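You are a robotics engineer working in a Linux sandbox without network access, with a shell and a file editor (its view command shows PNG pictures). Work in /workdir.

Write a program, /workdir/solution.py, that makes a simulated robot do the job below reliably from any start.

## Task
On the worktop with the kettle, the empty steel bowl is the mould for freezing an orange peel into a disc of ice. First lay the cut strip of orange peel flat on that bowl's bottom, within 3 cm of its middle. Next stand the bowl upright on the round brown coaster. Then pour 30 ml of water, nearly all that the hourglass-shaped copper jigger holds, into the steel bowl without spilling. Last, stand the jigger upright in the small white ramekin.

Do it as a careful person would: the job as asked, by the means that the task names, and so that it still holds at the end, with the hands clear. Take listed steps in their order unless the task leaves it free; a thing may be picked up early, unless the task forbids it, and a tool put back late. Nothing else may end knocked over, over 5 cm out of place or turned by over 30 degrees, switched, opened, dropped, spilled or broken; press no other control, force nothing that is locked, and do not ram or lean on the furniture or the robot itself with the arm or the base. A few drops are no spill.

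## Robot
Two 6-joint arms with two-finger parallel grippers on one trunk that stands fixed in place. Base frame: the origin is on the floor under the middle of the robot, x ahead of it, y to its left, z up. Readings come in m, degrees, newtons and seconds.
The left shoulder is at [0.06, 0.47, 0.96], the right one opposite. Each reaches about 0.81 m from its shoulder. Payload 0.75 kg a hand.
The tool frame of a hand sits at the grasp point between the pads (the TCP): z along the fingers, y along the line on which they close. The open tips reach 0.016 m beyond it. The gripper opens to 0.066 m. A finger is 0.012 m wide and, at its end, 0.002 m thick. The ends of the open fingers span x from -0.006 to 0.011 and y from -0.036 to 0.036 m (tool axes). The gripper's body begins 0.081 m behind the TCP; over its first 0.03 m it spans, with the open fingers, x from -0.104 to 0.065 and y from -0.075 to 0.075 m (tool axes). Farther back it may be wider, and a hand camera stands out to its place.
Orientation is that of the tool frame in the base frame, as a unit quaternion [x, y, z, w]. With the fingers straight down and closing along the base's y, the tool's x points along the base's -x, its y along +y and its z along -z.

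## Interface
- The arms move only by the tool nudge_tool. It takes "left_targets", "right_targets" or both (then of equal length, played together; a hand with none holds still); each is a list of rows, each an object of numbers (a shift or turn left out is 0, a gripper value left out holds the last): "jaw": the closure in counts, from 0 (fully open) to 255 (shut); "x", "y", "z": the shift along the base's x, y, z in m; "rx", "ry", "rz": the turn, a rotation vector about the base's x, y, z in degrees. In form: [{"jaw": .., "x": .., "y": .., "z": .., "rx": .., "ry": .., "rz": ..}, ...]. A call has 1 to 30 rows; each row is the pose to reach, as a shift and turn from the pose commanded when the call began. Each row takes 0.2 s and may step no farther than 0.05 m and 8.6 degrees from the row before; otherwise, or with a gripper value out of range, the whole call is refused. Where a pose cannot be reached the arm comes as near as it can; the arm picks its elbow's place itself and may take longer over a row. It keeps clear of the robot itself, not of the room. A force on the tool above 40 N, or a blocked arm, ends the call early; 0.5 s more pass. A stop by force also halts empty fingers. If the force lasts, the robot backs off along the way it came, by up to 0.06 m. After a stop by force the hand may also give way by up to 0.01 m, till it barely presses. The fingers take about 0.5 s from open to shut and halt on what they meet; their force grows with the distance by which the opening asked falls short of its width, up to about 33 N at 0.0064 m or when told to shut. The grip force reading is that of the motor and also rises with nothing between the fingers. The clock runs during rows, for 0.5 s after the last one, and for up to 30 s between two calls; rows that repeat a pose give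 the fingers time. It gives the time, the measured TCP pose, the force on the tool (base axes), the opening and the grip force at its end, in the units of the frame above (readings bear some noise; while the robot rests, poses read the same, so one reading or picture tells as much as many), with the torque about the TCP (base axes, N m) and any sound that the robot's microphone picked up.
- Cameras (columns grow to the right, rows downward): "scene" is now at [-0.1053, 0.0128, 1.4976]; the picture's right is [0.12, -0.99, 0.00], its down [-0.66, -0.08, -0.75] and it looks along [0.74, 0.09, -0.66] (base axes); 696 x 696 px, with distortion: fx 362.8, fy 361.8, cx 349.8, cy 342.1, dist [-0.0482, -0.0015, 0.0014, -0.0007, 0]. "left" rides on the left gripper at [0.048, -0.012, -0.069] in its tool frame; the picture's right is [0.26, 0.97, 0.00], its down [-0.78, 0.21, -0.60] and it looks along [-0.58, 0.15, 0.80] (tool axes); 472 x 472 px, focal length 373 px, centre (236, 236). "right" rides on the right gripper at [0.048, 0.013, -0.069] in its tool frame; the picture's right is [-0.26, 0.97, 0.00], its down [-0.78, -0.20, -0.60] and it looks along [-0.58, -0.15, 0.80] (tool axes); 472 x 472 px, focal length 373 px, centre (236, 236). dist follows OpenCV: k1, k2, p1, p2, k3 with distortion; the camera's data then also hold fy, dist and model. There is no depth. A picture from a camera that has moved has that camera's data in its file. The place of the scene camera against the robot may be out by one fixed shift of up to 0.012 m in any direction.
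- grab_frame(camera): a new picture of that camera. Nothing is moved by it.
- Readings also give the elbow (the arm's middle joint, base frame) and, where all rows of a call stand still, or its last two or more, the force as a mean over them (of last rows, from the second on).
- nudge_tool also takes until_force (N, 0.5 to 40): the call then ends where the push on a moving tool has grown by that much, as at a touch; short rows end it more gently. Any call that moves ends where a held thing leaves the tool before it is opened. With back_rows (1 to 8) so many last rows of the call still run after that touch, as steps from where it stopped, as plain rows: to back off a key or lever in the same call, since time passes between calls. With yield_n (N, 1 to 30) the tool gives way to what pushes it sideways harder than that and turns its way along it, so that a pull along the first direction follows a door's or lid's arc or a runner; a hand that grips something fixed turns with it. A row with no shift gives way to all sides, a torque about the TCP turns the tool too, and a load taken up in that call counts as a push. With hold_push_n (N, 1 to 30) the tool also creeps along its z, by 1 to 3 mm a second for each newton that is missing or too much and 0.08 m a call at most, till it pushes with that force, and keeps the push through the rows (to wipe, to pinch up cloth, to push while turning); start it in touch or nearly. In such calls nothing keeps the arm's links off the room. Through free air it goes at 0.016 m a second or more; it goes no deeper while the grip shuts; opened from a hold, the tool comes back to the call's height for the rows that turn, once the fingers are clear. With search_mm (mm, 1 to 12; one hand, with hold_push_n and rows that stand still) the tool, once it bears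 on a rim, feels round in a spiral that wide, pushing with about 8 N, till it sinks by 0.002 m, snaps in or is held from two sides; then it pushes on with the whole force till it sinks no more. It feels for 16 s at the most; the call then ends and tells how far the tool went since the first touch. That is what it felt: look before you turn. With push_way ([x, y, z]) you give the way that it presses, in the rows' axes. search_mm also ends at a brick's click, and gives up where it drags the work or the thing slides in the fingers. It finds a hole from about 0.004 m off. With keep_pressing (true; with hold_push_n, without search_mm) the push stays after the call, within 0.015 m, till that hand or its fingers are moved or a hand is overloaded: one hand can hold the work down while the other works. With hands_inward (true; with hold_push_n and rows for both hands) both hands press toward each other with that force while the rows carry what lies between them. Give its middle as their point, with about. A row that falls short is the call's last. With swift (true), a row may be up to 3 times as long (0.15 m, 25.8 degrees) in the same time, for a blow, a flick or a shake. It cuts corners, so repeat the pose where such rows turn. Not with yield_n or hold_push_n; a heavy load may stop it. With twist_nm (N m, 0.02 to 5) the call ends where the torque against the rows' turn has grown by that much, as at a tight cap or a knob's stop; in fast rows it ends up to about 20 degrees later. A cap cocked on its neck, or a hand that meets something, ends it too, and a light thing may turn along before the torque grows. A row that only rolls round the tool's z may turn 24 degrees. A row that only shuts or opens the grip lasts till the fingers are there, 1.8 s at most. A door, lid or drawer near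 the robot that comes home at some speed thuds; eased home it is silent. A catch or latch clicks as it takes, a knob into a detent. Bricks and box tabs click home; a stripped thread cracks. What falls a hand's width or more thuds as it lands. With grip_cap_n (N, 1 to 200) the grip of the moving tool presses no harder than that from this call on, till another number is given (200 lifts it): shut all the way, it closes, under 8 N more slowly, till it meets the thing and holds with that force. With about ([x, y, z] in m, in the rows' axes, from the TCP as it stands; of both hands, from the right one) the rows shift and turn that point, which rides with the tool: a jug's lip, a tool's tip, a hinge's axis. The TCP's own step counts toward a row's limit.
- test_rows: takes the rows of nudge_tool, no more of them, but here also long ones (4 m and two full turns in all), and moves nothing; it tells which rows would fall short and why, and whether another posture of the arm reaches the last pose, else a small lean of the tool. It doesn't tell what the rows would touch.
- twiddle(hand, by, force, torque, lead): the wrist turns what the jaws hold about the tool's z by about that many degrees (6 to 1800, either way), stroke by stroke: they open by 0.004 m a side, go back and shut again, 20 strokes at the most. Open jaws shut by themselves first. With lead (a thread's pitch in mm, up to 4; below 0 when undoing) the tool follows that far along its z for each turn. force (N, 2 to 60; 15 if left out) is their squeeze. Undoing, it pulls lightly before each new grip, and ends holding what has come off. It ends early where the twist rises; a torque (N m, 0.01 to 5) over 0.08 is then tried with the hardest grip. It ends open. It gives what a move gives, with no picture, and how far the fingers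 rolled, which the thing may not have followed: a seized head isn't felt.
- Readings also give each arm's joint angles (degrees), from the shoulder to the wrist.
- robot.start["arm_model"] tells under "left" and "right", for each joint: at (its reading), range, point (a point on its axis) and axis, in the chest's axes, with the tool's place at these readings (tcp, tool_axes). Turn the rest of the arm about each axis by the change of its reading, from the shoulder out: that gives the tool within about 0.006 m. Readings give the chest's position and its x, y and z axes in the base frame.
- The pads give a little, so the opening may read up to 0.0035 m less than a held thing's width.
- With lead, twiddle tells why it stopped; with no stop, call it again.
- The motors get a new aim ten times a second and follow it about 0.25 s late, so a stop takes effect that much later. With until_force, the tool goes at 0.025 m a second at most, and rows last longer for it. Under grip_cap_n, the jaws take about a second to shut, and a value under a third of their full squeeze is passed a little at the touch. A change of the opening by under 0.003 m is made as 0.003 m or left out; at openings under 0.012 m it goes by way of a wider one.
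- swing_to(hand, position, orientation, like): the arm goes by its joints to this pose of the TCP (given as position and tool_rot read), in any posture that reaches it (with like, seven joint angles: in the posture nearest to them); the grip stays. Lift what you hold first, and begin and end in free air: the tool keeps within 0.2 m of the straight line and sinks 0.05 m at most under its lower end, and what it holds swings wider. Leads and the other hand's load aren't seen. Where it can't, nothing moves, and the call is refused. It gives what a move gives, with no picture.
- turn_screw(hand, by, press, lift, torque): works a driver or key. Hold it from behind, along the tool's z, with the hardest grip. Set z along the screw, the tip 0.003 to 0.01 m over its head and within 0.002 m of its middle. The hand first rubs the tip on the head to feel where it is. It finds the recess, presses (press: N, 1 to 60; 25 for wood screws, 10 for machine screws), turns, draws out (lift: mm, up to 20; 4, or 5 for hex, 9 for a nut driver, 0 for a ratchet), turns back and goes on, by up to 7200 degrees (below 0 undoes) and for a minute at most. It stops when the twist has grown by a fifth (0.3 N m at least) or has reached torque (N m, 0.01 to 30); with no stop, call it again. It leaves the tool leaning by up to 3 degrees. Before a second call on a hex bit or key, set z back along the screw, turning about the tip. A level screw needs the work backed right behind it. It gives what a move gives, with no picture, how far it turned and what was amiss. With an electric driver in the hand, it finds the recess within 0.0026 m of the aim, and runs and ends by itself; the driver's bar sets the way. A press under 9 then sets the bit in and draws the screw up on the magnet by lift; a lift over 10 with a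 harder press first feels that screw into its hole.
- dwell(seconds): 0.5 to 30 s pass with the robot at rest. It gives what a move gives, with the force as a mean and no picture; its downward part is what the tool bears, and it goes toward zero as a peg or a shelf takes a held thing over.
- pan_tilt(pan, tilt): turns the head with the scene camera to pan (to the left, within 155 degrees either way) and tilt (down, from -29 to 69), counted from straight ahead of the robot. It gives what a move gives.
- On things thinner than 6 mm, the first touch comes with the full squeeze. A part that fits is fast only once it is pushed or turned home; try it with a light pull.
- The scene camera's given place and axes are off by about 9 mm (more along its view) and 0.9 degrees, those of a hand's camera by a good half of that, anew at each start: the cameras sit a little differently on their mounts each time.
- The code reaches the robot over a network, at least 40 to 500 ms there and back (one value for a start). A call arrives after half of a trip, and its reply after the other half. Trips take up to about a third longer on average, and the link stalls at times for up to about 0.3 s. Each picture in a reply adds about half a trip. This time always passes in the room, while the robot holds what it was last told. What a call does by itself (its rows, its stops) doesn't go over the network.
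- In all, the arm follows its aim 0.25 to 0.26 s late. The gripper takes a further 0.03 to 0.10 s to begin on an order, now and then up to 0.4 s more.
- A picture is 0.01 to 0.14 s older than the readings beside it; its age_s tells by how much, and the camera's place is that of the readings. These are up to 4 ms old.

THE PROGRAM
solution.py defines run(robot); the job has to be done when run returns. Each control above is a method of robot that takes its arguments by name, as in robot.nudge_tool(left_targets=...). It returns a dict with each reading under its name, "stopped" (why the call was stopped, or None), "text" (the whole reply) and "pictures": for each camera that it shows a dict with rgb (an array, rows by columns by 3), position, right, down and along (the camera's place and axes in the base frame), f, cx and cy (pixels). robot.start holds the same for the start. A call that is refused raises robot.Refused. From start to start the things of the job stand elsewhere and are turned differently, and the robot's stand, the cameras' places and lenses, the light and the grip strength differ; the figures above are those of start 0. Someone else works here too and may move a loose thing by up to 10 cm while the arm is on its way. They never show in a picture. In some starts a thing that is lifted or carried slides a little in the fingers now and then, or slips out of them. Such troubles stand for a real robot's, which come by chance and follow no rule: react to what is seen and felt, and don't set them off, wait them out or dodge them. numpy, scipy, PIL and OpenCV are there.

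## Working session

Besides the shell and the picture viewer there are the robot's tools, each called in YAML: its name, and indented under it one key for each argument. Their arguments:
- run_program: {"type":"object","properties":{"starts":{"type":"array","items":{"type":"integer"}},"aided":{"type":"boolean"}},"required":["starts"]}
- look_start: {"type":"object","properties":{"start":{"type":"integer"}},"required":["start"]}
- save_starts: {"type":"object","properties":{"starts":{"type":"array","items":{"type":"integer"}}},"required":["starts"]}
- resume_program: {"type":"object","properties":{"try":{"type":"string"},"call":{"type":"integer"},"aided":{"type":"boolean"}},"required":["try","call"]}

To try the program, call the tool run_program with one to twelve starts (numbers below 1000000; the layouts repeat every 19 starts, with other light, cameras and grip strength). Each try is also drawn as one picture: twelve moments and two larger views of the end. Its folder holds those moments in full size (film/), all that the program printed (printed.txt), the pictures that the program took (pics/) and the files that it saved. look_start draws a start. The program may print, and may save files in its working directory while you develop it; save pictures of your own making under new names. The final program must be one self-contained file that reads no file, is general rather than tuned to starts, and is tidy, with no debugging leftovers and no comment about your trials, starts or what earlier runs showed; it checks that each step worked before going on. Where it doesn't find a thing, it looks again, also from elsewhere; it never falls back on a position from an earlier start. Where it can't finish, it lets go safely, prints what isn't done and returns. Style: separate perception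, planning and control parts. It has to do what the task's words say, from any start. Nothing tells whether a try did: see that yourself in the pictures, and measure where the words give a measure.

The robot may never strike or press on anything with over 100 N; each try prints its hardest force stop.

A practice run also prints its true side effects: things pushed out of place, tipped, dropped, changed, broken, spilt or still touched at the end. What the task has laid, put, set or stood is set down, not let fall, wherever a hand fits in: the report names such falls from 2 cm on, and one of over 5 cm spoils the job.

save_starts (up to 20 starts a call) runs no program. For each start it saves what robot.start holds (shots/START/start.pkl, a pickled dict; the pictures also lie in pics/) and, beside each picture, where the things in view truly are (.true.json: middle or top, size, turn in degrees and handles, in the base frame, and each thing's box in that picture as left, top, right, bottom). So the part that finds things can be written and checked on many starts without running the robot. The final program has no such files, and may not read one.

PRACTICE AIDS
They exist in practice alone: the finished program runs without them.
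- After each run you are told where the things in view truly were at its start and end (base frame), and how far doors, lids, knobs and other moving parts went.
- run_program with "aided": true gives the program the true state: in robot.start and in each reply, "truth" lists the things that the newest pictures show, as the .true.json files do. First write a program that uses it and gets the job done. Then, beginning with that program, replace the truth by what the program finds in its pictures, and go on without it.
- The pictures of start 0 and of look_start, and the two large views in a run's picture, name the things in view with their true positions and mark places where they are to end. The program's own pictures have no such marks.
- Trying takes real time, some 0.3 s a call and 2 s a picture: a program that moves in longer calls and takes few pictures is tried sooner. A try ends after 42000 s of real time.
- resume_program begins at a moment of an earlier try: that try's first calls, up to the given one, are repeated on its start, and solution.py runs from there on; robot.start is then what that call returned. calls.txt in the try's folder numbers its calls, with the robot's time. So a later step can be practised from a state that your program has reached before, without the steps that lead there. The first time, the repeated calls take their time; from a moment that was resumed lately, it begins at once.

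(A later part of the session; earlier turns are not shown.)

```bash
cd /workdir; cat src/d_*.py src/e_*.py
```

```text
# ======================================================================================================
# Planning
# ======================================================================================================

JIGGER = SHAPES["jigger"]
MARGIN = 0.025          # clearance that is sought between a hand and other things
PEEL_OPENING, SLIDE_OPENING, BOWL_OPENING, JIGGER_OPENING = 0.066, 0.012, 0.04, 0.052
JIGGER_GRIP = 0.056     # height at which the jigger is gripped, just over its waist
JIGGER_WAIST = 0.024
THROW = 0.015           # the stream lands about so far ahead of the jigger's lip
POUR_STATIONS = 13
BOWL_BERTH = ((0.04, 0.06, 0.068, 0.094, 0.1), (0.02, 0.04, 0.067, 0.067, 0.008))     # least height by radius

Plan = namedtuple("Plan", "cost poses")


def water_in_jigger(height, tilt=0.0):
    """Millilitres in the jigger when the water meets its lowest wall `height` over the foot."""
    step = 0.0002
    heights = np.arange(JIGGER_BOTTOM + step / 2, JIGGER.height, step)
    radii = JIGGER.radius_at(heights) - JIGGER_WALL
    shore = (heights - height) / np.tan(np.radians(max(tilt, 1e-3))) + JIGGER.radius_at(height) - JIGGER_WALL
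    shore = np.clip(shore / radii, -1, 1)
    return 1e6 * step * float((radii ** 2 * (np.arccos(shore) - shore * np.sqrt(1 - shore ** 2))).sum())


def water_line(millilitres):
    """Height over the foot up to which so much water fills the upright jigger."""
    heights = np.linspace(JIGGER_BOTTOM, JIGGER.height, 40)
    return float(np.interp(millilitres, [water_in_jigger(height) for height in heights], heights))


def tilt_to_keep(millilitres):
    """Tilt at which the jigger pours out all but so much."""
    tilts = np.arange(85.0, 20.0, -0.5)
    return float(np.interp(millilitres, [water_in_jigger(JIGGER.height, tilt) + 1e-6 * (90 - tilt)
                                         for tilt in tilts], tilts))


def load_points(load):
    if load is None:
        return np.zeros((0, 3))
    if load.name == "peel":
        return load.pose.to_outer(Shape.circle(-0.008, 0.032, 12))
    return load.pose.to_outer(SHAPES[load.name].surface(16))


def hold_for(tool, foot):
    """Pose in the tool frame of a thing that stands upright at `foot`."""
    return tool.inverse() @ standing(foot)


def facing(hold):
    """The same hold of a round thing, with its x axis turned the way that the fingers point."""
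    return Pose(hold.p, hold.R @ about_z(heading(hold.R[2])))


def pouring_course(hold, tilt, way):
    """Tool poses in the bowl's frame that tilt the jigger towards the heading `way`, and the lip's mean height.

    The stream lands in the middle, and the lip stays as low as the jigger and the hand allow.
    """
    body = np.vstack(GRIPPER_PARTS + [finger_points(JIGGER_WAIST)] + [hold.to_outer(
        Shape.circle(h, JIGGER.radius_at(h), 12)) for h in np.linspace(0, JIGGER.height, 13)])
    lip, tools, heights = -THROW * level(way), [], []
    angles = np.linspace(0, tilt, POUR_STATIONS)
    for angle in angles:
        R = turn(angle * level(way + 90))
        tools.append(Pose(lip - R @ (JIGGER.radius * level(way) + JIGGER.height * UP), R) @ hold.inverse())
        points = tools[-1].to_outer(body)
        heights.append((np.interp(np.hypot(points[:, 0], points[:, 1]), *BOWL_BERTH) - points[:, 2]).max())
    for k in range(1, len(angles)):
        heights[k] = max(heights[k:] + [heights[k - 1] - 0.003 * angles[1]])
    course = [tool.shifted(UP * height) for tool, height in zip(tools, heights)]
    return course, np.mean(heights[len(angles) // 2:])


class Planner:
    """Chooses poses and paths for one arm, clear of what the World holds."""

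    def __init__(self, world, side):
        self.world, self.side = world, side

    def bearing(self, point):
        return heading(point - SHOULDERS[self.side])

    def _obstacles(self, skip):
        things = [(self.world.foot(name), SHAPES[name].radius, SHAPES[name].height)
                  for name in self.world.known if name not in skip and name in ("bowl", "jigger", "ramekin")]
        rows = [(*foot[:2], radius, foot[2] + height) for foot, radius, height in
                things + list(self.world.fixtures.values())]
        return np.array(rows).reshape(-1, 4)

    def _gauge(self, width, load, skip, floor):
        """A function that gives the clearance of the arm at some joint angles."""
        hand = np.vstack(GRIPPER_PARTS + [finger_points(width), load_points(load)])
        x, y, radius, top = self._obstacles(skip).T

        def clearance(q):
            elbow, wrist, tool = arm_chain(self.side, q)
            points = np.vstack([tool.to_outer(hand), link_points(elbow, wrist)])
            beside = np.hypot(points[:, :1] - x, points[:, 1:2] - y) - radius
            above = points[:, 2:] - top
            apart = np.where((beside > 0) & (above > 0), np.hypot(beside, above), np.maximum(beside, above))
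            return min(apart.min(initial=1), points[:, 2].min() - floor)

        return clearance

    def _best(self, options, now, width, load=None, skip=(), extra=None):
        """The cheapest of the options (cost, poses) that is in reach and clear, or None."""
        clearance, best = self._gauge(width, load, skip, TOP - MARGIN), None
        for cost, poses in sorted(options, key=lambda option: option[0]):
            if best and cost >= best.cost:
                break
            joints = np.array([joints_for(self.side, pose) for pose in poses])
            room = joint_room(joints)
            if room < 0 or np.abs(np.diff(joints, axis=0)).max(initial=0) > 60:
                continue
            cost += 0.3 * max(0, 10 - room) + 0.012 * np.abs(joints[0] - now).sum()
            if best and cost >= best.cost:
                continue
            clear = min(clearance(q) for q in joints)
            cost += 300 * max(0, MARGIN - clear) + (extra(poses) if extra else 0)
            if clear > 0.002 and cost < (best.cost if best else 1e3):
                best = Plan(cost, poses)
        return best

    # ---- paths ----

    def straight(self, start, goal):
        """Joint angles along the straight line from the joint angles `start` to the pose `goal`."""
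        first = tool_pose(self.side, start)
        distance, angle = first.apart(goal)
        parts = np.linspace(0, 1, int(max(distance / 0.012, angle / 4)) + 2)
        return np.array([start] + [joints_for(self.side, first.towards(goal, part)) for part in parts[1:]])

    def swept(self, start, goal):
        end = joints_for(self.side, goal)
        return np.linspace(start, end, int(np.abs(end - start).max() / 2.5) + 2)

    def _ways(self, start, goal, level_only):
        """Candidate paths as lists of legs, the lowest and shortest first."""
        first = tool_pose(self.side, start)
        low, aside = max(first.p[2], goal.p[2]), np.cross(UP, unit(goal.p - first.p))
        stations = [[]]
        for rise in (0, 0.03, 0.06, 0.1, 0.15):
            ends = [Pose(at_height(pose.p, low + rise), pose.R) for pose in (first, goal)]
            stations += [ends, ends[:1], ends[1:]]
            stations += [[ends[0], ends[0].towards(ends[1], 0.5).shifted(aside * by), ends[1]]
                         for by in (0.05, -0.05, 0.11, -0.11)]
        for vias, kind in itertools.product(stations, (self.straight,) if level_only else (self.straight, self.swept)):
            legs, q = [], start
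            for pose in vias + [goal]:
                legs.append(kind(q, pose))
                q = legs[-1][-1]
            yield legs

    def route(self, start, goal, width, load, skip=()):
        """Legs of joint angles that lead to `goal` clear of all things; a load stays level."""
        clearance = self._gauge(width, load, skip, TOP)
        ends = [start, joints_for(self.side, goal)]
        tight = [(tool_pose(self.side, q).p, clearance(q)) for q in ends]
        least_room = min(0, joint_room(np.array(ends))) - 2
        best, best_spare = None, -0.012
        for legs in self._ways(start, goal, load is not None):
            path = np.vstack(legs)
            if joint_room(path) < least_room or np.abs(np.diff(path, axis=0)).max() > 20:
                continue
            spare = 1
            for q in path:
                here = tool_pose(self.side, q).p
                need = min([MARGIN] + [clear + 0.3 * np.linalg.norm(here - end) for end, clear in tight])
                spare = min(spare, clearance(q) - need)
                if spare <= best_spare:
                    break
            if spare > best_spare:
                best, best_spare = legs, spare
            if spare > -0.003:
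                break
        if best is None:
            raise Trouble("there is no clear way for the %s arm" % self.side)
        return best

    # ---- poses ----

    def rest(self):
        return Pose(SHOULDERS[self.side] * [0, 1.06, 0] + [0.28, 0, TOP + 0.25], pointing(0, 88))

    def drawn_back(self, pose, by):
        """The pose that lies back along the fingers by that much, or as far as the arm reaches."""
        poses = [pose.shifted(-part * by * pose.R[:, 2]) for part in np.linspace(1, 0, 8)]
        return next((back for back in poses if joint_room(joints_for(self.side, back)) > -4), pose)

    def aside(self, load, now):
        """A pose that keeps a load upright and the arm out of the scene camera's view of the things."""
        options = []
        for x, out, z, yaw in itertools.product((0.34, 0.42), (0.95, 0.8), (0.06, 0.14), range(0, 360, 20)):
            foot = np.array([x, out * SHOULDERS[self.side][1], TOP + z])
            options.append((10 * (x + z - out), [Pose(foot, about_z(yaw)) @ load.pose.inverse()]))
        return self._best(options, now, JIGGER_OPENING, load)

    def view_of(self, point, distance, pitch, mount, now):
        """A pose from which the hand's camera sees `point`, with the fingers about `pitch` below level."""
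        target = mount.to_outer(unit([0, -0.15, 1]) * distance)
        options = []
        for more, swing, far in itertools.product((0, -10, -20, -30, 10), (0, 25, -25, 50, -50), (1, 1.25, 0.8)):
            R = pointing(self.bearing(point) + swing, pitch + more)
            pose = Pose(point - R @ (mount.p + (target - mount.p) * far), R)
            if pose.p[2] < TOP + 0.24:
                options.append((abs(more) / 5 + abs(swing) / 25 + 10 * abs(far - 1), [pose]))
        return self._best(options, now, OPEN)

    def peel_pick(self, now):
        """Poses over and at the peel, leaning no more than its way into the bowl needs."""
        foot, options = self.world.foot("peel"), []
        for lean, turned, flip in itertools.product((0, 10, -10, 20, -20, 30, -30), (0, 10, -10, 20, -20), (0, 180)):
            R = pointing(self.world.peel_axis + turned + flip, 90 + lean)
            grasp = Pose(foot - TIP * R[:, 2] + UP * 0.006 * abs(np.sin(np.radians(lean))), R)
            options.append((abs(lean) / 4 + abs(turned) / 3, [grasp.shifted(UP * 0.065), grasp]))
        onward = {}

        def laying(poses):
            key = round(poses[1].R[2, 0], 2)
            if key not in onward:
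                onward[key] = self.peel_lay(Load("peel", hold_for(poses[1], foot)), now)
            return onward[key].cost if onward[key] else 500

        return self._best(options, now, PEEL_OPENING, None, (), laying)

    def _rim_cost(self, poses):
        """Cost of the gripper's body coming near the bowl's rim at the second of these poses."""
        body = poses[1].to_outer(np.vstack(GRIPPER_PARTS)) - self.world.foot("bowl")
        near_rim = np.abs(np.hypot(body[:, 0], body[:, 1]) - SHAPES["bowl"].radius) < 0.022
        spare = body[near_rim, 2].min(initial=1) - SHAPES["bowl"].height
        return 1e3 if spare < 0.003 else 400 * max(0, 0.015 - spare)

    def peel_lay(self, load, now):
        """Poses over the bowl and with the peel on its bottom."""
        bottom = self.world.foot("bowl") + UP * FLOORS["bowl"]
        outward, options = level(self.bearing(bottom)), []
        for yaw, short, tip in itertools.product(range(0, 360, 15), (0, 0.008), (0, 10, 20)):
            peel = Pose(bottom - short * outward, turn(-tip * np.cross(UP, outward)) @ about_z(yaw))
            lay = peel.shifted(UP * 0.03 * np.sin(np.radians(tip))) @ load.pose.inverse()
            options.append((300 * short + tip, [lay.shifted(UP * 0.078), lay]))
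        return self._best(options, now, PEEL_OPENING, load, ("bowl",), self._rim_cost)

    def peel_slide(self, now):
        """Poses over a peel that lies in the bowl, with the fingertips on it, and with it in the bowl's middle."""
        foot, options = self.world.foot("peel"), []
        way = at_height(self.world.foot("bowl") - foot, 0)
        for lean, swing in itertools.product((0, 10, 20, 30), range(-90, 91, 30)):
            R = turn(-lean * level(self.bearing(foot) + 90)) @ pointing(self.bearing(foot) + swing, 90)
            touch = Pose(foot + UP * 0.003 - TIP * R[:, 2], R)
            options.append((lean / 4 + 2 * abs(R[:, 1] @ unit(way)),
                            [touch.shifted(UP * 0.07 + way / 2), touch, touch.shifted(way)]))
        return self._best(options, now, SLIDE_OPENING, None, ("bowl",), self._rim_cost)

    def bowl_pick(self, now):
        """Poses over and at the bowl's rim, at a place from which it can be stood on the coaster."""
        foot, options = self.world.foot("bowl"), []
        for swing, lean, flip in itertools.product(range(-100, 101, 20), (6, 14, 22, 30), (90, -90)):
            inward = level(self.bearing(foot) + swing)
            R = turn(-lean * np.cross(UP, inward)) @ pointing(heading(inward) + flip, 90)
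            grasp = Pose(foot - 0.0785 * inward + UP * 0.047, R)
            options.append((abs(swing) / 25 + (lean - 6) / 3, [grasp.shifted(-0.055 * R[:, 2]), grasp]))
        onward = {}

        def standing_cost(poses):
            key = round(poses[1].R[2, 1], 2)
            if key not in onward:
                load = Load("bowl", hold_for(poses[1], foot))
                onward[key] = self.bowl_stand(load, joints_for(self.side, poses[1]))
            return onward[key].cost if onward[key] else 1e3

        return self._best(options, now, BOWL_OPENING, None, ("bowl",), standing_cost)

    def bowl_stand(self, load, now):
        """Poses over the coaster, with the bowl on it, and clear of its rim again."""
        foot = self.world.foot("coaster") + UP * FLOORS["coaster"]
        for x, y, radius, _ in self._obstacles(("bowl",)):
            spare = gap(foot, (x, y)) - radius - SHAPES["bowl"].radius
            foot = foot + unit(foot - [x, y, foot[2]]) * np.clip(0.018 - spare, 0, 0.006)
        options = []
        for yaw in range(0, 360, 10):
            stand = Pose(foot, about_z(yaw)) @ load.pose.inverse()
            options.append((0, [stand.shifted(UP * 0.03), stand, stand.shifted(-0.05 * stand.R[:, 2])]))
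        return self._best(options, now, BOWL_OPENING, load, ("bowl",))

    def jigger_pick(self, now, tilt):
        """Poses before and at the jigger, for a hold that allows pouring (unless tilt is None) and standing it."""
        foot, options = self.world.foot("jigger"), []
        for swing, pitch in itertools.product(range(-72, 73, 8), (32, 38, 26)):
            R = pointing(self.bearing(foot) + swing, pitch)
            grasp = Pose(foot + UP * JIGGER_GRIP + 0.002 * level(self.bearing(foot) + swing), R)
            options.append((abs(swing) / 25 + abs(pitch - 33) / 3,
                            [grasp.shifted(-0.075 * R[:, 2]), grasp.shifted(-0.035 * R[:, 2]), grasp]))
        onward = {}

        def later_cost(poses):
            q = joints_for(self.side, poses[-1])
            key = (round(poses[-1].R[2, 2], 2), q[3] > 0)
            if key not in onward:
                load = Load("jigger", hold_for(poses[-1], foot))
                plans = [self.jigger_stand(load, q)] + ([self.pour(load, q, tilt)] if tilt else [])
                onward[key] = sum(plan.cost if plan else 1e3 for plan in plans)
            return onward[key]

        in_ramekin = self.world.floor_under("jigger") > TOP + FLOORS["coaster"]
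        return self._best(options, now, JIGGER_OPENING, None, ("jigger", "ramekin")[:1 + in_ramekin], later_cost)

    def pour(self, load, now, tilt):
        """Poses from upright over the bowl to `tilt`, at even steps, that pour into the hollow of the peel."""
        aim, hold, options = self.world.foot("bowl"), facing(load.pose), []
        if "peel" in self.world.known and gap(self.world.foot("peel"), aim) < 0.03:
            offset = at_height(self.world.foot("peel") - aim, 0)
            aim = aim + offset * 0.012 / max(0.012, np.linalg.norm(offset))
        for way in (30, 45, 60, 75, 90, -30, -45, -60, -75, -90):
            course, fall = pouring_course(hold, tilt, way)
            for swing in range(-96, 97, 8):
                frame = Pose(aim, about_z(self.bearing(aim) + swing))
                options.append((abs(swing) / 40 + 400 * (fall - 0.08), [frame @ tool for tool in course]))
        return self._best(options, now, JIGGER_WAIST, load, ("bowl", "jigger"), self._stretch_cost)

    def _stretch_cost(self, poses):
        """Cost of a nearly straight elbow, at which the joints' friction reads as a force that stops the arm."""
        return 0.5 * max(0, 50 - min(joints_for(self.side, pose)[2] for pose in poses))

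    def jigger_stand(self, load, now):
        """Poses over the ramekin, with the jigger in it, and drawn back from it."""
        foot = self.world.foot("ramekin") + UP * FLOORS["ramekin"]
        grip, options = facing(load.pose).inverse(), []
        for swing in range(-72, 73, 8):
            stand = Pose(foot, about_z(self.bearing(foot) + swing)) @ grip
            options.append((abs(swing) / 25,
                            [stand.shifted(UP * 0.065), stand, stand.shifted(UP * 0.012 - 0.075 * stand.R[:, 2])]))
        return self._best(options, now, JIGGER_OPENING, None, ("jigger", "ramekin"))


# ======================================================================================================
# Control
# ======================================================================================================

QUICK, BRISK, CALM, SLOW = 0.036, 0.026, 0.018, 0.007       # paces, in m a row
DEAD_BAND = np.array([0.12, 0.7, 0.35, 0.2, 0.3, 0.05])     # by so much a joint's aim must lead it against friction
FINEST = np.array([0.07, 0.07, 0.08, 0.25, 0.2, 0.4])       # no joint is turned back for less than this
HELD_WIDTHS = {"bowl": (0.0009, 0.015), "jigger": (0.015, 0.042)}


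class Link:
    """Calls the robot and keeps its newest readings."""

    def __init__(self, robot):
        self.robot, self.readings = robot, robot.start

    def call(self, control, **arguments):
        try:
            reply = getattr(self.robot, control)(**arguments)
        except self.robot.Refused as refusal:
            raise Trouble("%s was refused: %s" % (control, refusal))
        if "left_position" in reply:
            self.readings = reply
        return reply

    def picture(self, camera):
        return self.call("grab_frame", camera=camera)["pictures"][camera]

    def pose(self, side):
        return Pose(np.array(self.readings[side + "_position"]),
                    Rotation.from_quat(self.readings[side + "_tool_rot"]).as_matrix())

    def width(self, side):
        return self.readings[side + "_width"]


class Arm:
    """Moves one arm so that its true joint angles, as the World knows them, follow a path."""

    def __init__(self, link, world, side):
        self.link, self.world, self.side = link, world, side
        self.planner = Planner(world, side)
        self._start_afresh()

    def _start_afresh(self):
        self.aim = joints_for(self.side, self.link.pose(self.side))
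        self.lead = np.zeros(6)

    @property
    def joints(self):
        return joints_for(self.side, self.link.pose(self.side)) + self.world.joint_errors(self.side)

    @property
    def pose(self):
        return tool_pose(self.side, self.joints)

    @property
    def width(self):
        return self.link.width(self.side)

    @property
    def load(self):
        return self.world.loads[self.side]

    @property
    def load_tilt(self):
        return angle_between((self.pose @ self.load.pose).R[:, 2], UP)

    def _nudge(self, rows, **options):
        before = self.joints
        reply = self.link.call("nudge_tool", **{self.side + "_targets": rows}, **options)
        self.world.arm_moved(self.side, np.abs(self.joints - before).max())
        if reply["stopped"] or any("out of reach" in key for key in reply):
            self._start_afresh()
        if reply["stopped"]:
            raise Halted("the %s arm was stopped: %s" % (self.side, reply["stopped"]))

    def _aim_along(self, aims):
        """Sends joint aims as rows of tool poses."""
        steps = [self.aim]
        for aim in aims:
            distance, angle = tool_pose(self.side, steps[-1]).apart(tool_pose(self.side, aim))
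            steps.extend(np.linspace(steps[-1], aim, int(max(distance / 0.044, angle / 7.5)) + 2)[1:])
        for first in range(1, len(steps), 30):
            origin, rows = tool_pose(self.side, self.aim), []
            for self.aim in steps[first:first + 30]:
                pose = tool_pose(self.side, self.aim)
                values = [*(pose.p - origin.p), *rotvec(pose.R @ origin.R.T)]
                rows.append(dict(zip(("x", "y", "z", "rx", "ry", "rz"), map(float, values))))
            self._nudge(rows)

    def _pass_through(self, stations):
        """One row for each of these joint angles, with each joint led against its friction."""
        turning_point, aims = self.joints, []
        offset = self.aim - self.lead - turning_point
        for q in stations:
            moving = np.abs(q - turning_point) > FINEST
            self.lead = np.where(moving, np.sign(q - turning_point) * DEAD_BAND, self.lead)
            turning_point = np.where(moving, q, turning_point)
            aims.append(q + offset + self.lead)
        self._aim_along(aims)

    def follow(self, path, pace, stride=24):
        """Goes along a path of joint angles, and makes up for the lag after every `stride` rows."""
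        poses = [tool_pose(self.side, q) for q in path]
        lengths = [max(distance, angle / 170, np.abs(change).max() / 260) + 1e-9 for (distance, angle), change in
                   zip((a.apart(b) for a, b in zip(poses, poses[1:])), np.diff(path, axis=0))]
        along = np.concatenate([[0], np.cumsum(lengths)])
        time = np.linspace(0, 1, int(along[-1] / pace) + 2)[1:]
        eased = (time - 0.07 * np.sin(2 * np.pi * time)) * along[-1]
        stations = np.column_stack([np.interp(eased, along, column) for column in np.transpose(path)])
        for chunk in np.array_split(stations, -(-len(stations) // stride)):
            self._pass_through(chunk)

    def settle(self, goal, tolerance):
        for _ in range(7):
            distance, angle = self.pose.apart(goal)
            if distance < tolerance and angle < 0.4 + 400 * tolerance:
                return
            self.follow(self.planner.swept(self.joints, goal), SLOW)
        if self.pose.apart(goal)[0] > 0.008 + tolerance:
            raise Trouble("the %s arm does not get to its place" % self.side)

    def glide(self, goal, tolerance=0.0018, pace=SLOW):
        """A short straight move close to things."""
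        path = self.planner.straight(self.joints, goal)
        if joint_room(path[-1]) < -8 or np.abs(np.diff(path, axis=0)).max() > 25:
            raise Trouble("the %s arm cannot reach that far" % self.side)
        self.follow(path, pace, stride=4)
        self.settle(goal, tolerance)

    def travel(self, goal, skip=()):
        """A move of any length round the things that are in the way."""
        for leg in self.planner.route(self.joints, goal, self.width, self.load, skip):
            if np.abs(leg[-1] - self.joints).max() > 0.5:
                self.follow(np.vstack([self.joints, leg[1:]]), CALM if self.load else BRISK, 10)
                self.settle(tool_pose(self.side, leg[-1]), 0.006)

    def sweep(self, poses, pace):
        """Straight moves through these poses, without a stop."""
        path = [self.joints]
        for pose in poses:
            path.extend(self.planner.straight(path[-1], pose)[1:])
        self.follow(np.array(path), pace)

    def dash(self, goal):
        """Like travel, in one go and less exactly, for a hand that has nothing to spill."""
        self.follow(np.vstack(self.planner.route(self.joints, goal, self.width, self.load)), QUICK)

    def lower(self, goal, beyond):
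        """Feels down to `goal`, and up to `beyond` further; tells whether it met something, and then rests on it."""
        step, held_back, free_offset = 0.003, 0.0, self.aim - self.lead - self.joints
        for _ in range(60):
            z = self.pose.p[2]
            if z < goal.p[2] - beyond + 0.001:
                return False
            self._pass_through([joints_for(self.side, Pose(at_height(goal.p, z - step), goal.R))])
            missing = step - (z - self.pose.p[2])
            held_back = max(0.0, held_back + missing - 0.0007)
            if held_back == 0:
                free_offset = self.aim - self.lead - self.joints
            if held_back > np.interp(z - goal.p[2], (0.005, 0.015), (0.0035, 0.02)):     # joints stick at times
                break
        self.lead = np.zeros(6)
        self._aim_along([self.joints + free_offset])
        return True

    def set_jaws(self, width, force=200, step=OPEN):
        steps = max(1, int(abs(width - self.width) / step))
        jaws = np.clip(255 * (1 - np.linspace(self.width, width, steps + 1)[1:] / OPEN), 0, 255)
        self._nudge([{"jaw": float(jaw)} for jaw in (*jaws, jaws[-1], jaws[-1])], grip_cap_n=force)
```

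```bash
cd /workdir; cat src/f_*.py
```

```text
# ======================================================================================================
# The job
# ======================================================================================================

POUR = 30.0             # ml
CLINGING = 3.5          # ml that stay in a tilted jigger beyond what its shape holds
FILLS = POUR / np.array([1, 0.82, 0.7])     # ml of which POUR is "nearly all": the least, the likeliest, the most
PEEL_BENDS = 0.8, 0.72  # the peel is held by its own spring, bent to this share of its width: at first, at last
LIGHT_GRIP = 7          # N
GENTLY = 0.0032         # m a row by which the fingers let go
POUR_PACE = 0.014       # m a row: the jigger empties in about four seconds
ATTEMPTS = 8


def need(plan, what):
    if plan is None:
        raise Trouble("there is no reachable and clear pose to " + what)
    return plan.poses


class Job:
    def __init__(self, robot):
        self.link, self.world = Link(robot), World()
        self.eyes = Eyes(self.link, self.world)
        self.arms = {side: Arm(self.link, self.world, side) for side in SHOULDERS}
        self.taken_at, self.peel_picks = {}, 0
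        self.jigger_arm, self.water, self.poured = None, None, False

    # ---- looking ----

    def sees(self, camera, name):
        return name in self.eyes.look(camera, name)[1]

    def turn_head(self, pan, tilt):
        if np.abs(np.subtract(self.link.readings["head pan, tilt"], (pan, tilt))).max() > 1:
            self.link.call("pan_tilt", pan=pan, tilt=tilt)
            self.world.head_moved()

    def free_arms(self):
        return [arm for arm in self.arms.values() if not arm.load]

    def rest(self, *arms):
        for arm in arms:
            if arm.load:
                arm.travel(need(arm.planner.aside(arm.load, arm.joints), "hold the %s aside" % arm.load.name)[0])
            else:
                arm.travel(arm.planner.rest())

    def look_from(self, arm, point, distance, pitch, *wanted):
        """Points a hand's camera at a place and looks; returns the View and the names of the things seen."""
        arm.set_jaws(OPEN)
        plan = arm.planner.view_of(point, distance, pitch, self.eyes.mounts[arm.side], arm.joints)
        if plan:
            arm.travel(plan.poses[0])
        return self.eyes.look(arm.side, *wanted)

    def find(self, name):
        """Looks for a thing from ever more places until it is seen."""
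        if self.sees("scene", name):
            return
        self.rest(*self.arms.values())
        if self.sees("scene", name):
            return
        spots = [at_height((0.48, y), TOP) for y in (0.1, -0.15, 0.33, -0.33)]
        spots[:0] = [self.world.foot(thing) for thing in (name, "bowl")[:1 + (name == "peel")]
                     if thing in self.world.known]
        for spot in spots:
            arm = min(self.free_arms(), key=lambda free: gap(SHOULDERS[free.side], spot))
            found = name in self.look_from(arm, spot, 0.3, 85, name)[1]
            self.rest(arm)
            if found:
                return
            self.world.known.discard(name)
            if self.sees("scene", name):
                return
        for pan in (25, -25):
            self.turn_head(pan, 42)
            found = self.sees("scene", name)
            self.turn_head(0, 45)
            if found:
                return
        raise Trouble("the %s is not to be seen" % name)

    def survey(self):
        """Clears the view, finds all things, and lets each hand's camera learn how its arm really stands."""
        self.turn_head(0, 45)
        self.eyes.look("scene", "jigger")
        for arm in self.arms.values():
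            self.eyes.look(arm.side)
            self.rest(arm)
        self.world.known.clear()
        self.eyes.view("scene").spot_fixtures()
        self.eyes.look("scene", *THINGS)
        for name in THINGS:
            if name not in self.world.known:
                self.find(name)

    def get_bearings(self, arm, *names):
        """A look from afar with the wall's tiles in view, which tells the errors of the joints."""
        middle = np.mean([self.world.foot(name) for name in names], axis=0)
        self.look_from(arm, middle + UP * 0.06, 0.36, 62, *names)

    def close_in(self, arm, name, plan, what, go=None):
        """Goes to the first pose of a plan and looks again, until the thing is where the plan has it."""
        go = go or arm.travel
        for _ in range(5):
            if name not in self.world.known:
                self.find(name)
            go(need(plan(), what)[0])
            if not any([self.sees("scene", name), self.sees(arm.side, name)]):
                before = self.world.foot(name)
                self.find(name)
                if gap(before, self.world.foot(name)) > 0.01:
                    continue
                arm.travel(need(plan(), what)[0])
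            poses = need(plan(), what)
            distance, angle = arm.pose.apart(poses[0])
            if distance < 0.02 and angle < 12:
                return poses
        raise Trouble("the %s does not stay in its place" % name)

    def shift_of(self, name, *cameras):
        """Looks at a thing once more, just before a hand gets to it; returns by how much its place has changed."""
        before = self.world.foot(name)
        for camera in cameras:
            self.eyes.look(camera, name)
        shift = self.world.foot(name) - before
        if np.linalg.norm(shift) > 0.012:
            raise Trouble("the %s has been moved" % name)
        return shift

    # ---- taking and letting go ----

    def holds(self, arm, name):
        if name == "peel":
            return self.eyes.peel_between_fingers(arm.side)
        least, most = HELD_WIDTHS[name]
        return least < arm.width < most

    def take(self, arm, name, rise):
        """Lifts what the closed fingers hold, and checks that it comes along."""
        if not self.holds(arm, name):
            raise Trouble("the fingers missed the " + name)
        hold = hold_for(arm.pose, self.world.foot(name))
        if name != "bowl":
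            hold = hold.shifted([0, -(hold.p + hold.R[:, 2] * JIGGER_GRIP * (name == "jigger"))[1], 0])
        self.world.loads[arm.side], self.taken_at[arm.side] = Load(name, hold), arm.pose
        self.world.known.discard(name)
        self.world.arm_moved(arm.side, 15)
        lifted = arm.pose.shifted(UP * rise)
        try:
            arm.glide(lifted, 0.004)
        except Halted:      # the robot takes a peel that bends for a lost one
            self.check_hold(arm)
            arm.glide(lifted, 0.004)
        self.check_hold(arm)

    def check_hold(self, arm):
        if not self.holds(arm, arm.load.name):
            raise Trouble("the %s has slipped from the fingers" % arm.load.name)

    def forget_load(self, arm):
        self.world.put(arm.load.name, (arm.pose @ arm.load.pose).p, 0.02)
        self.world.loads[arm.side] = None

    def let_go(self, arm, back):
        """Opens the fingers, and draws them back along their length."""
        name = arm.load.name
        self.forget_load(arm)
        if name == "jigger":
            arm.set_jaws(0.048, step=0.0055)
            raised = arm.pose.shifted(UP * 0.012)
            clear = arm.planner.drawn_back(raised, back)
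            arm.sweep([raised, clear, clear.shifted(UP * 0.07)], CALM)
        else:
            arm.set_jaws(PEEL_OPENING if name == "peel" else 0.025, step=GENTLY)
            arm.glide(arm.planner.drawn_back(arm.pose, back), 0.008, 0.6 * CALM)

    def recover(self):
        """Brings each hand clear of the things after a step went wrong."""
        for arm in self.arms.values():
            if arm.load and not self.holds(arm, arm.load.name):
                self.forget_load(arm)
            pose = arm.pose
            if arm.load:
                arm.glide(pose.shifted(UP * np.clip(TOP + 0.06 - (pose @ arm.load.pose).p[2], 0, 0.04)), 0.006)
            elif pose.p[2] < TOP + 0.09:
                arm.set_jaws(max(arm.width + 0.012, 0.046), step=GENTLY)
                arm.glide(pose.shifted(UP * 0.01), 0.004)
                arm.glide(arm.planner.drawn_back(arm.pose, 0.065), 0.008)

    def put_back(self, arm):
        """Sets what the hand holds down where it was taken from."""
        spot = self.taken_at[arm.side]
        arm.travel(spot.shifted(UP * 0.03))
        arm.lower(spot, 0.008)
        self.let_go(arm, 0.07)

    def empty_hands(self, but):
        for arm in self.arms.values():
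            if arm.load and arm.load.name != but:
                self.put_back(arm)

    # ---- the peel ----

    def peel_lies_right(self, within=0.02):
        return {"peel", "bowl"} <= self.world.known and gap(self.world.foot("peel"), self.world.foot("bowl")) < within

    def pick_peel(self, arm):
        arm.set_jaws(PEEL_OPENING)
        over, grasp = self.close_in(arm, "peel", lambda: arm.planner.peel_pick(arm.joints), "take the peel")
        arm.glide(over.towards(grasp, 0.3), 0.004)
        grasp = grasp.shifted(self.shift_of("peel", arm.side))
        arm.glide(grasp.shifted(UP * 0.012), 0.0025)
        if arm.lower(grasp, 0.01):
            self.note_touch(arm, grasp.p[2])
        self.peel_picks += 1
        arm.set_jaws(np.interp(self.peel_picks, (2, 4), PEEL_BENDS) * self.world.peel_width, LIGHT_GRIP)
        self.take(arm, "peel", 0.025)

    def note_touch(self, arm, z):
        """Tells the World that the TCP is at height z, unless that is far from what it holds."""
        read, keys = joints_for(arm.side, self.link.pose(arm.side)), [arm.side + " joints", arm.side + " slop"]

        def misses(state):
            return (tool_pose(arm.side, read + self.world.joint_errors(arm.side, state)).p[2:] - z) / 0.002

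        if self.world.surprise(keys, misses) < 3:
            self.world.correct(keys, misses)

    def set_peel_down(self, arm):
        over, lay = self.close_in(arm, "bowl", lambda: arm.planner.peel_lay(arm.load, arm.joints), "lay the peel")
        self.check_hold(arm)
        arm.glide(over, 0.004)
        arm.glide(lay.shifted(UP * 0.014), 0.003)
        lay = lay.shifted(self.shift_of("bowl", "scene"))
        if arm.lower(lay.shifted(UP * 0.004), 0.0):
            arm.glide(arm.pose.shifted(UP * 0.002), 0.003)
        self.let_go(arm, 0.075)

    def slide_peel(self, arm):
        """Draws a peel that lies off the middle of the bowl there, under the fingertips."""
        arm.set_jaws(OPEN)
        _, touch, middle = self.close_in(arm, "peel", lambda: arm.planner.peel_slide(arm.joints), "slide the peel")
        arm.set_jaws(SLIDE_OPENING)
        arm.glide(touch.shifted(UP * 0.014), 0.003)
        arm.lower(touch, 0.008)
        arm.follow(arm.planner.straight(arm.joints, Pose(at_height(middle.p, touch.p[2] - 0.003), middle.R)), SLOW, 3)
        for name in ("bowl", "peel"):
            self.world.put(name, self.world.foot("bowl"), 0.015)
        arm.glide(middle.shifted(UP * 0.07), 0.008)

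    def lay_peel(self):
        arm = self.arms["left"]
        if not arm.load:
            if self.taken_at:
                self.find("peel")
            if self.peel_lies_right():
                return
        if not arm.load and self.peel_lies_right(SHAPES["bowl"].radius):
            self.slide_peel(arm)
        else:
            if not arm.load:
                self.get_bearings(arm, "peel", "bowl", "coaster")
                self.pick_peel(arm)
            self.set_peel_down(arm)
        if not (self.sees(arm.side, "peel")
                or "peel" in self.look_from(arm, self.world.foot("bowl"), 0.22, 88, "peel", "bowl")[1]):
            self.find("peel")
        if not self.peel_lies_right():
            raise Trouble("the peel does not lie in the middle of the bowl")

    # ---- the bowl ----

    def bowl_stands_right(self, within=0.014):
        return ({"bowl", "coaster"} <= self.world.known
                and gap(self.world.foot("bowl"), self.world.foot("coaster")) < within)

    def pick_bowl(self, arm):
        arm.set_jaws(BOWL_OPENING)
        over, grasp = self.close_in(arm, "bowl", lambda: arm.planner.bowl_pick(arm.joints), "take the bowl")
        arm.glide(over.towards(grasp, 0.35), 0.003)
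        grasp = grasp.shifted(self.shift_of("bowl", arm.side))
        arm.glide(grasp)
        arm.set_jaws(0, LIGHT_GRIP)
        arm.set_jaws(0)
        self.world.known.discard("peel")
        self.take(arm, "bowl", 0.03)

    def stand_bowl(self):
        arm = self.arms["left"]
        self.empty_hands(but="bowl")
        if not arm.load:
            self.find("bowl")
            if self.bowl_stands_right():
                return
            self.pick_bowl(arm)
        for _ in range(4):
            self.eyes.look("scene", "coaster")
            over, stand, _ = need(arm.planner.bowl_stand(arm.load, arm.joints), "stand the bowl on the coaster")
            if arm.pose.apart(over)[0] < 0.012:
                break
            arm.travel(over)
            self.check_hold(arm)
        arm.glide(stand.shifted(UP * 0.016), 0.002)
        arm.lower(stand, 0.002)
        self.let_go(arm, 0.055)
        self.eyes.look(arm.side, "bowl")
        self.look_from(arm, self.world.foot("bowl"), 0.26, 88, "bowl", "peel")
        self.rest(arm)
        if "bowl" not in self.eyes.look("scene", "bowl", "coaster")[1]:
            self.find("bowl")
        if not self.bowl_stands_right():
            raise Trouble("the bowl does not stand on the middle of the coaster")

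    # ---- the jigger ----

    def choose_jigger_arm(self, tilt):
        plans = {side: arm.planner.jigger_pick(arm.joints, tilt) for side, arm in self.arms.items()}
        costs = {side: plan.cost + 8 * (side == "left") for side, plan in plans.items() if plan}
        if not costs:
            raise Trouble("neither arm can work the jigger")
        arm = self.arms[min(costs, key=costs.get)]
        self.rest(*(other for other in self.arms.values() if other is not arm))
        return arm

    def measure_water(self, arm):
        """Millilitres in the jigger, from the water's line on its wall."""
        amounts = []
        lowest, highest = water_line(FILLS[0]), water_line(FILLS[-1])
        for pitch, distance in ((88, 0.15), (80, 0.13), (96, 0.14), (72, 0.15), (84, 0.17)):
            mouth = self.world.foot("jigger") + UP * (JIGGER.height - 0.02)
            view, seen = self.look_from(arm, mouth, distance, pitch, "jigger")
            height = "jigger" in seen and water_height(view.picture, view.sightings["jigger"].pose, lowest, highest)
            amounts += [water_in_jigger(height)] if height else []
            if len(amounts) > 1 and np.diff(sorted(amounts)).min() < 1.5:
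                break
        return float(np.median(amounts if len(amounts) > 1 else amounts + [FILLS[1]]))

    def pick_jigger(self, tilt):
        self.find("jigger")
        arm = self.jigger_arm = self.choose_jigger_arm(tilt)
        self.get_bearings(arm, "jigger", "ramekin")
        if tilt and not self.water:
            self.water = self.measure_water(arm)
        arm.set_jaws(JIGGER_OPENING)
        before, near, grasp = self.close_in(arm, "jigger", lambda: arm.planner.jigger_pick(arm.joints, tilt),
                                            "take the jigger")
        arm.glide(before, 0.004)
        arm.glide(near, 0.003)
        grasp = grasp.shifted(self.shift_of("jigger", arm.side))
        arm.glide(grasp)
        arm.glide(grasp.shifted(self.shift_of("jigger", arm.side)))
        arm.set_jaws(0, LIGHT_GRIP)
        arm.set_jaws(0)
        self.take(arm, "jigger", 0.02)
        self.eyes.look(arm.side)

    def tilt_through(self, arm, stations, pace, stride):
        """Carries the jigger through these poses of its own, however it sits in the fingers by now."""
        tools = [station @ facing(arm.load.pose).inverse() for station in stations]
        arm.follow(np.array([arm.joints] + [joints_for(arm.side, tool) for tool in tools]), pace, stride)
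        self.check_hold(arm)
        return tools[-1]

    def pour_water(self):
        if self.poured:
            return
        if not (self.jigger_arm and self.jigger_arm.load):
            if "peel" in self.world.known and not self.peel_lies_right(0.026):
                self.lay_peel()
            self.stand_bowl()
            self.pick_jigger(tilt_to_keep(0.1 * POUR))
        arm, tilt = self.jigger_arm, tilt_to_keep(max(self.water - POUR - CLINGING, 0.1))
        poses = self.close_in(arm, "bowl", lambda: arm.planner.pour(arm.load, arm.joints, tilt), "pour")
        if not self.bowl_stands_right(0.022):
            self.put_back(arm)
            raise Trouble("the bowl no longer stands on the coaster")
        course = [pose @ facing(arm.load.pose) for pose in poses]
        dry = 1 + int(np.clip(tilt_to_keep(self.water) - 8, 0, 32) / tilt * (len(course) - 1))
        arm.settle(self.tilt_through(arm, course[:dry], CALM, 6), 0.004)
        try:
            shift = self.shift_of("bowl", arm.side, "scene")
        except Trouble:
            self.tilt_through(arm, course[:1], CALM, 6)
            raise
        course = [station.shifted(shift) for station in course]
        self.tilt_through(arm, course[dry:], POUR_PACE, 24)
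        for _ in range(3):
            if arm.load_tilt > tilt - 2:
                break
            self.tilt_through(arm, course[-1:], SLOW, 24)
        self.link.call("dwell", seconds=0.5)
        self.poured = arm.load_tilt > tilt - 4
        self.tilt_through(arm, [station.shifted(UP * 0.035) for station in course[-3:3:-1]]
                          + [course[0].shifted(UP * 0.02)], QUICK, 24)
        if not self.poured:
            raise Trouble("the jigger was not tilted far enough")

    def jigger_stands_right(self):
        return ({"jigger", "ramekin"} <= self.world.known
                and gap(self.world.foot("jigger"), self.world.foot("ramekin")) < 0.022)

    def stand_jigger(self):
        if not (self.jigger_arm and self.jigger_arm.load):
            self.find("jigger")
            if self.jigger_stands_right():
                return
            self.pick_jigger(None)
        arm = self.jigger_arm
        over, stand, _ = self.close_in(arm, "ramekin", lambda: arm.planner.jigger_stand(arm.load, arm.joints),
                                       "stand the jigger in the ramekin", arm.dash)
        self.check_hold(arm)
        arm.sweep([over.shifted(UP * -0.01), stand.shifted(UP * 0.015)], CALM)
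        arm.settle(stand.shifted(UP * 0.015), 0.006)
        arm.sweep([stand], SLOW)
        if arm.pose.p[2] > stand.p[2] + 0.01:
            raise Trouble("the jigger has not gone down to the ramekin's floor")
        self.let_go(arm, 0.075)
        if not self.sees(arm.side, "jigger"):
            self.find("jigger")
        if not self.jigger_stands_right():
            raise Trouble("the jigger does not stand in the ramekin")

    # ---- the whole ----

    def attempt(self, *steps):
        """Does these steps, with a few tries; returns None, or else why the last try failed."""
        reasons = []
        for _ in range(ATTEMPTS):
            try:
                if reasons:
                    self.recover()
                if len(reasons) > 1 and reasons[-1] == reasons[-2]:     # a new hold may do better
                    self.empty_hands(but=None)
                for step in steps:
                    step()
                return None
            except Trouble as trouble:
                reasons.append(str(trouble))
                print("Trouble:", trouble)
        return reasons[-1]

    def run(self):
        steps = [("find the things", self.survey),
                 ("lay the peel in the bowl", self.lay_peel),
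                 ("stand the bowl on the coaster", self.stand_bowl),
                 ("pour the water", self.pour_water),
                 ("stand the jigger in the ramekin", self.stand_jigger)]
        for number, (_, step) in enumerate(steps):
            reason = self.attempt(step)
            if reason:
                self.attempt(self.recover, lambda: self.empty_hands(but=None), lambda: self.rest(*self.free_arms()))
                print("Not done: %s (%s)." % (", ".join(task for task, _ in steps[number:]), reason))
                return
        print("Done.")


def run(robot):
    Job(robot).run()
```

```bash
cd /workdir; cat dev/t10.py; echo ------; cat dev/t11.py; echo ------; cat dev/x10.py; echo -----; cat dev/hooks.py; echo -----; cat dev/m10.py; cat dev/sub.py
```

```text
from rl import *
from rl import _un
import time
np.set_printoptions(suppress=True, precision=0, linewidth=200)
for f in sorted(glob.glob('../runs/035*')+glob.glob('../runs/029_start19[7]')+glob.glob('../runs/029_start20[01]')+glob.glob('../runs/026*')):
    L = [_un(l) for l in pickle.load(open(f + '/looks.pkl', 'rb'))['looks']]
    l = [l for l in L if l['wanted']==('jigger',) and l['camera']=='scene' and l['call']>60]
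    if not l: continue
    l = l[0]
    e = eyes_of(l); w = e.world; out = f[-7:] + ' '
    for side in ('right', 'left'):
        P = Planner(w, side); t = time.time(); plan = P.jigger_pick(e.true_joints(side), 75)
        if not plan: out += ' | %s none' % side; continue
        load = Load('jigger', hold_for(plan.poses[-1], w.foot('jigger'))); t1 = time.time(); pour = P.pour(load, joints_for(side, plan.poses[-1]), 75); t2 = time.time()
        q = np.array([joints_for(side, p) for p in pour.poses]); J = [p @ facing(load.pose) for p in pour.poses]
        lips = [s.to_outer(Shape.circle(JIGGER.height, JIGGER.radius, 36))[:, 2].min() - w.foot('bowl')[2] for s in J]
        way = heading(J[-1].R[:, 2]) - heading(pour.poses[0].R[:, 2])
        out += ' | %s cost %.0f pitch %.0f way %.0f q3 %.0f room %.0f lips %s t %.1f %.1f' % (side, plan.cost, -np.degrees(np.arcsin(plan.poses[-1].R[2, 2])), way, q[:, 2].min(), joint_room(q), np.array(lips[6::2]) * 1000, t1 - t, t2 - t1)
    print(out)
------
from rl import *
from rl import _un
np.set_printoptions(suppress=True, precision=3, linewidth=200)
for f in sorted(glob.glob('../runs/036_start3*')):
    L = [_un(l) for l in pickle.load(open(f + '/looks.pkl', 'rb'))['looks']]
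    l = [l for l in L if any(x and x.name == 'jigger' for x in l['world']['loads'].values())][0]
    e = eyes_of(l); w = e.world; side = [s for s, x in w.loads.items() if x][0]; load = w.loads[side]; P = Planner(w, side); q = e.true_joints(side)
    goal = P.pour(load, q, 75).poses[0]; legs = P.route(q, goal, 0.023, load); b = w.foot('bowl')
    worst = 1
    for qq in np.vstack(legs):
        pts = tool_pose(side, qq).to_outer(load_points(load)) - b
        worst = min(worst, np.hypot(np.hypot(pts[:, 0], pts[:, 1]) - 0.081, pts[:, 2] - 0.055).min())
    M = pickle.load(open(f + '/looks.pkl', 'rb'))['moves']
    print(f[-3:], side, 'legs', [(tool_pose(side, leg[-1]) @ load.pose).p - b for leg in legs], 'nearest to rim %.3f' % worst, 'widths', sorted({m[6] for m in M if m[0] > l['call'] - 3 and m[1] == side and m[6] < 0.03}))
------

CAL = {344.6, 384.9}
_run0 = run
_pw, _sj = Job.pour_water, Job.stand_jigger
_shots = []
_wrap(Arm, 'sweep', lambda s, r, poses, *a, **k: _p('   sweep', s.side, poses[-1].p.round(3), 'err', _mm(s.pose.p - poses[-1].p), s.link.readings[s.side + '_ft_force']))
_wrap(Arm, 'dash', lambda s, r, goal, *a, **k: _p('   dash', s.side, goal.p.round(3), 'err', _mm(s.pose.p - goal.p)))
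_tt = Job.tilt_through
def _tt2(job, arm, stations, pace, stride):
    t = job.link.readings['time']; r = _tt(job, arm, stations, pace, stride)
    _p('tilt_through', pace, 'took %.1f' % (job.link.readings['time'] - t), 'tilt %.1f' % arm.load_tilt)
    if pace == POUR_PACE:
        _S['t0'] = job.link.readings['time']; b = job.world.foot('bowl')
        lips = [s.to_outer(Shape.circle(JIGGER.height, JIGGER.radius, 36)) for s in stations]
        _p('LIPS', ' '.join(_mm(l[l[:, 2].argmin()] - b) for l in lips), 'heading %.0f' % heading(stations[-1].R[:, 2]), 'peel', _mm(job.world.foot('peel') - b), job.world.peel_axis)
    return r
Job.tilt_through = _tt2
def _sj2(job):
    _sj(job); _print('ending took %.1f' % (job.link.readings['time'] - _S['t0']))
Job.stand_jigger = _sj2
def run(robot):
    f = robot.start['pictures']['scene']['f']
    if any(abs(f - c) < 0.06 for c in CAL):
        _print('calibration: pours on the coaster')
        Job.lay_peel = Job.stand_bowl = lambda job: None
        Job.bowl_stands_right = lambda job, *a: True
        Job.peel_lies_right = lambda job, *a: True
        Job.shift_of_ = Job.shift_of
        Job.shift_of = lambda job, name, *c: np.zeros(3) if name == 'bowl' else job.shift_of_(name, *c)
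        pour = Planner.pour
        def pour2(self, load, now, tilt):
            w = self.world; keep = w.state.copy(); w.state[w.slots['bowl']] = w.state[w.slots['coaster']]
            try: return pour(self, load, now, tilt)
            finally: w.state = keep
        Planner.pour = pour2
    _run0(robot)
-----


# ---------------- development hooks ----------------
import pickle, copy, time as _time, traceback
_N = {'bowl': 'steel cube bowl', 'coaster': 'coaster', 'ramekin': 'ramekin', 'jigger': 'tall copper jigger', 'peel': 'orange peel'}
_S = dict(truth={}, calls=0, looks=[], moves=[], job=None)
_LOG = open('dev.txt', 'w')
def _p(*a):
    print('[%d %.0fs]' % (_S['calls'], _S['job'].link.readings['time']), *a, file=_LOG); _LOG.flush()
def _mm(v): return '(' + ' '.join('%.0f' % x for x in np.asarray(v) * 1000) + ')'
def _f1(v): return '(' + ' '.join('%.1f' % x for x in v) + ')'
_call = Link.call
def _call2(self, control, **kw):
    _S['calls'] += 1
    r = _call(self, control, **kw)
    for t in r.get('truth', []): _S['truth'][t['name']] = dict(t, at=_S['calls'])
    if r.get('stopped') or any('reach' in k or 'sound' in k or 'heard' in k for k in r): _p('!!!', r['text'][:300].replace('\n', ' | '))
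    if control == 'grab_frame': _S['pic'] = r['pictures'][kw['camera']]
    if control == 'nudge_tool':
        a = _S['job'].arms['left' if 'left_targets' in kw else 'right']
        _S['moves'].append((_S['calls'], a.side, a.aim.copy(), a.lead.copy(), joints_for(a.side, self.pose(a.side)), r[a.side + '_ft_force'], r[a.side + '_width']))
    return r
Link.call = _call2
_find = find_shape
def find_shape(picture, shape, feet, reach, lifts=(0.0,)):
    r = _find(picture, shape, feet, reach, lifts)
    _S.setdefault('finds', []).append('%s%s%s' % ([k for k in SHAPES if SHAPES[k] is shape][0][0], 'W' if reach > 0.06 else '', ':%.2f/%.2f/%.2f' % (r[1], r[0].quality, r[0].share) if r else ':-'))
    return r
_put = World.put
def _put2(self, name, place, spread):
    _p('   put', name, np.round(place, 3), 'was', self.foot(name).round(3) if name in self.known else None); _put(self, name, place, spread)
World.put = _put2
_look = Eyes.look
def _look2(self, camera, *wanted):
    _S['finds'] = []; w = self.world
    pre = dict(world=copy.deepcopy(w.__dict__), mounts=dict(self.mounts), checks=dict(self.finger_checks), readings={k: v for k, v in self.link.readings.items() if k not in ('pictures', 'text')})
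    before = {s: tool_pose(s, self.true_joints(s)) for s in SHOULDERS}
    v, seen = _look(self, camera, *wanted)
    _S['looks'].append(dict(pre, call=_S['calls'], camera=camera, wanted=wanted, pic=_S['pic'], truth=dict(_S['truth'])))
    s = ' '.join(n[0] + _mm((w.foot(n) - _S['truth'][_N[n]]['centre'])[:2]) if _N[n] in _S['truth'] else n[0] for n in THINGS if n in seen)
    if camera != 'scene':
        now = tool_pose(camera, self.true_joints(camera))
        s += ' | d' + _mm(now.p - before[camera].p) + _f1(rotvec(now.R @ before[camera].R.T)) + ' je' + _f1(w.joint_errors(camera))
    for side, load in w.loads.items():
        if load:
            P = tool_pose(side, self.true_joints(side)) @ load.pose; t = _S['truth'].get(_N[load.name])
            mid = P.to_outer(UP * (SHAPES[load.name].height / 2 if load.name != 'peel' else 0.004))
            s += ' | held tilt %.1f' % angle_between(P.R[:, 2], UP) + (' true %s err %s' % (t.get('tilt'), _mm(mid - t['centre'])) if t and t['at'] == _S['calls'] else '')
    _p('look', camera, wanted, s, '|', ' '.join(_S['finds']))
    return v, seen
Eyes.look = _look2
def _wrap(cls, name, after=None):
    f = getattr(cls, name)
    def g(self, *a, **k):
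        if after is None: _p('>>', name)
        r = f(self, *a, **k)
        if after: after(self, r, *a, **k)
        return r
    setattr(cls, name, g)
for _n in ('survey', 'lay_peel', 'pick_peel', 'stand_bowl', 'pick_bowl', 'pour_water', 'pick_jigger', 'stand_jigger', 'recover', 'put_back', 'find', 'let_go'): _wrap(Job, _n)
_wrap(Arm, 'glide', lambda s, r, goal, *a, **k: _p('   glide', s.side, goal.p.round(3), 'err', _mm(s.pose.p - goal.p), '%.1f' % s.pose.apart(goal)[1]))
_wrap(Arm, 'travel', lambda s, r, goal, *a, **k: _p('   travel', s.side, goal.p.round(3), 'err', _mm(s.pose.p - goal.p), 'q', s.joints.round()))
_wrap(Arm, 'lower', lambda s, r, goal, *a, **k: _p('   lower', r, 'err', _mm(s.pose.p - goal.p)))
_wrap(Arm, 'set_jaws', lambda s, r, *a, **k: _p('   jaws', a, s.width, s.link.readings[s.side + '_gripper_force']))
_wrap(Job, 'measure_water', lambda s, r, *a: (_p('WATER', r), print('water', r)))
_wh = water_height
def water_height(*a):
    r = _wh(*a); _p('   water height', r); return r
_print = print
def run(robot):
    job = _S['job'] = Job(robot)
    global print
    def print(*a, **k):
        _print(*a, **k)
        if 'file' not in k: _p('PRINT', *a)
    try: job.run()
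    except Exception: _print(traceback.format_exc()[-1500:])
    _print('calls', _S['calls'], 'time', job.link.readings['time'], 'water', job.water)
    pickle.dump(dict(looks=[{k: _plain(v) for k, v in l.items()} for l in _S['looks']], moves=_S['moves']), open('looks.pkl', 'wb'))
def _plain(v):
    if isinstance(v, Pose): return ('Pose', v.p, v.R)
    if isinstance(v, Load): return ('Load', v.name, _plain(v.pose))
    if isinstance(v, dict): return {k: _plain(x) for k, x in v.items()}
    return v
-----
import sys; sys.path.insert(0, '/workdir/dev')
from mock import *
for run in ('035_start4', '035_start13', '035_start0', '035_start16', '035_start6', '035_start9', '035_start2', '035_start1','035_start5','035_start8','035_start14'):
    G, Robot = load(run, lambda L: [l for l in L if any(x and x.name == 'jigger' for x in l['world']['loads'].values())][0])
    G['DEAD_BAND'] = np.zeros(6); r = Robot(); job = G['_S']['job'] = G['Job'](r)
    job.eyes.look = lambda *a: (None, set(G['THINGS']))
    try:
        job.pour_water(); job.stand_jigger()
    except Exception as e:
        import traceback; print(run, 'EXC', traceback.format_exc()[-600:])
    print(run, job.jigger_arm.side)
print(open('dev.txt').read())
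def sub(p,*pairs):
    s=open('/workdir/src/'+p).read()
    for a,b in pairs:
        assert s.count(a)==1,(p,a,s.count(a))
        s=s.replace(a,b)
    open('/workdir/src/'+p,'w').write(s)
```

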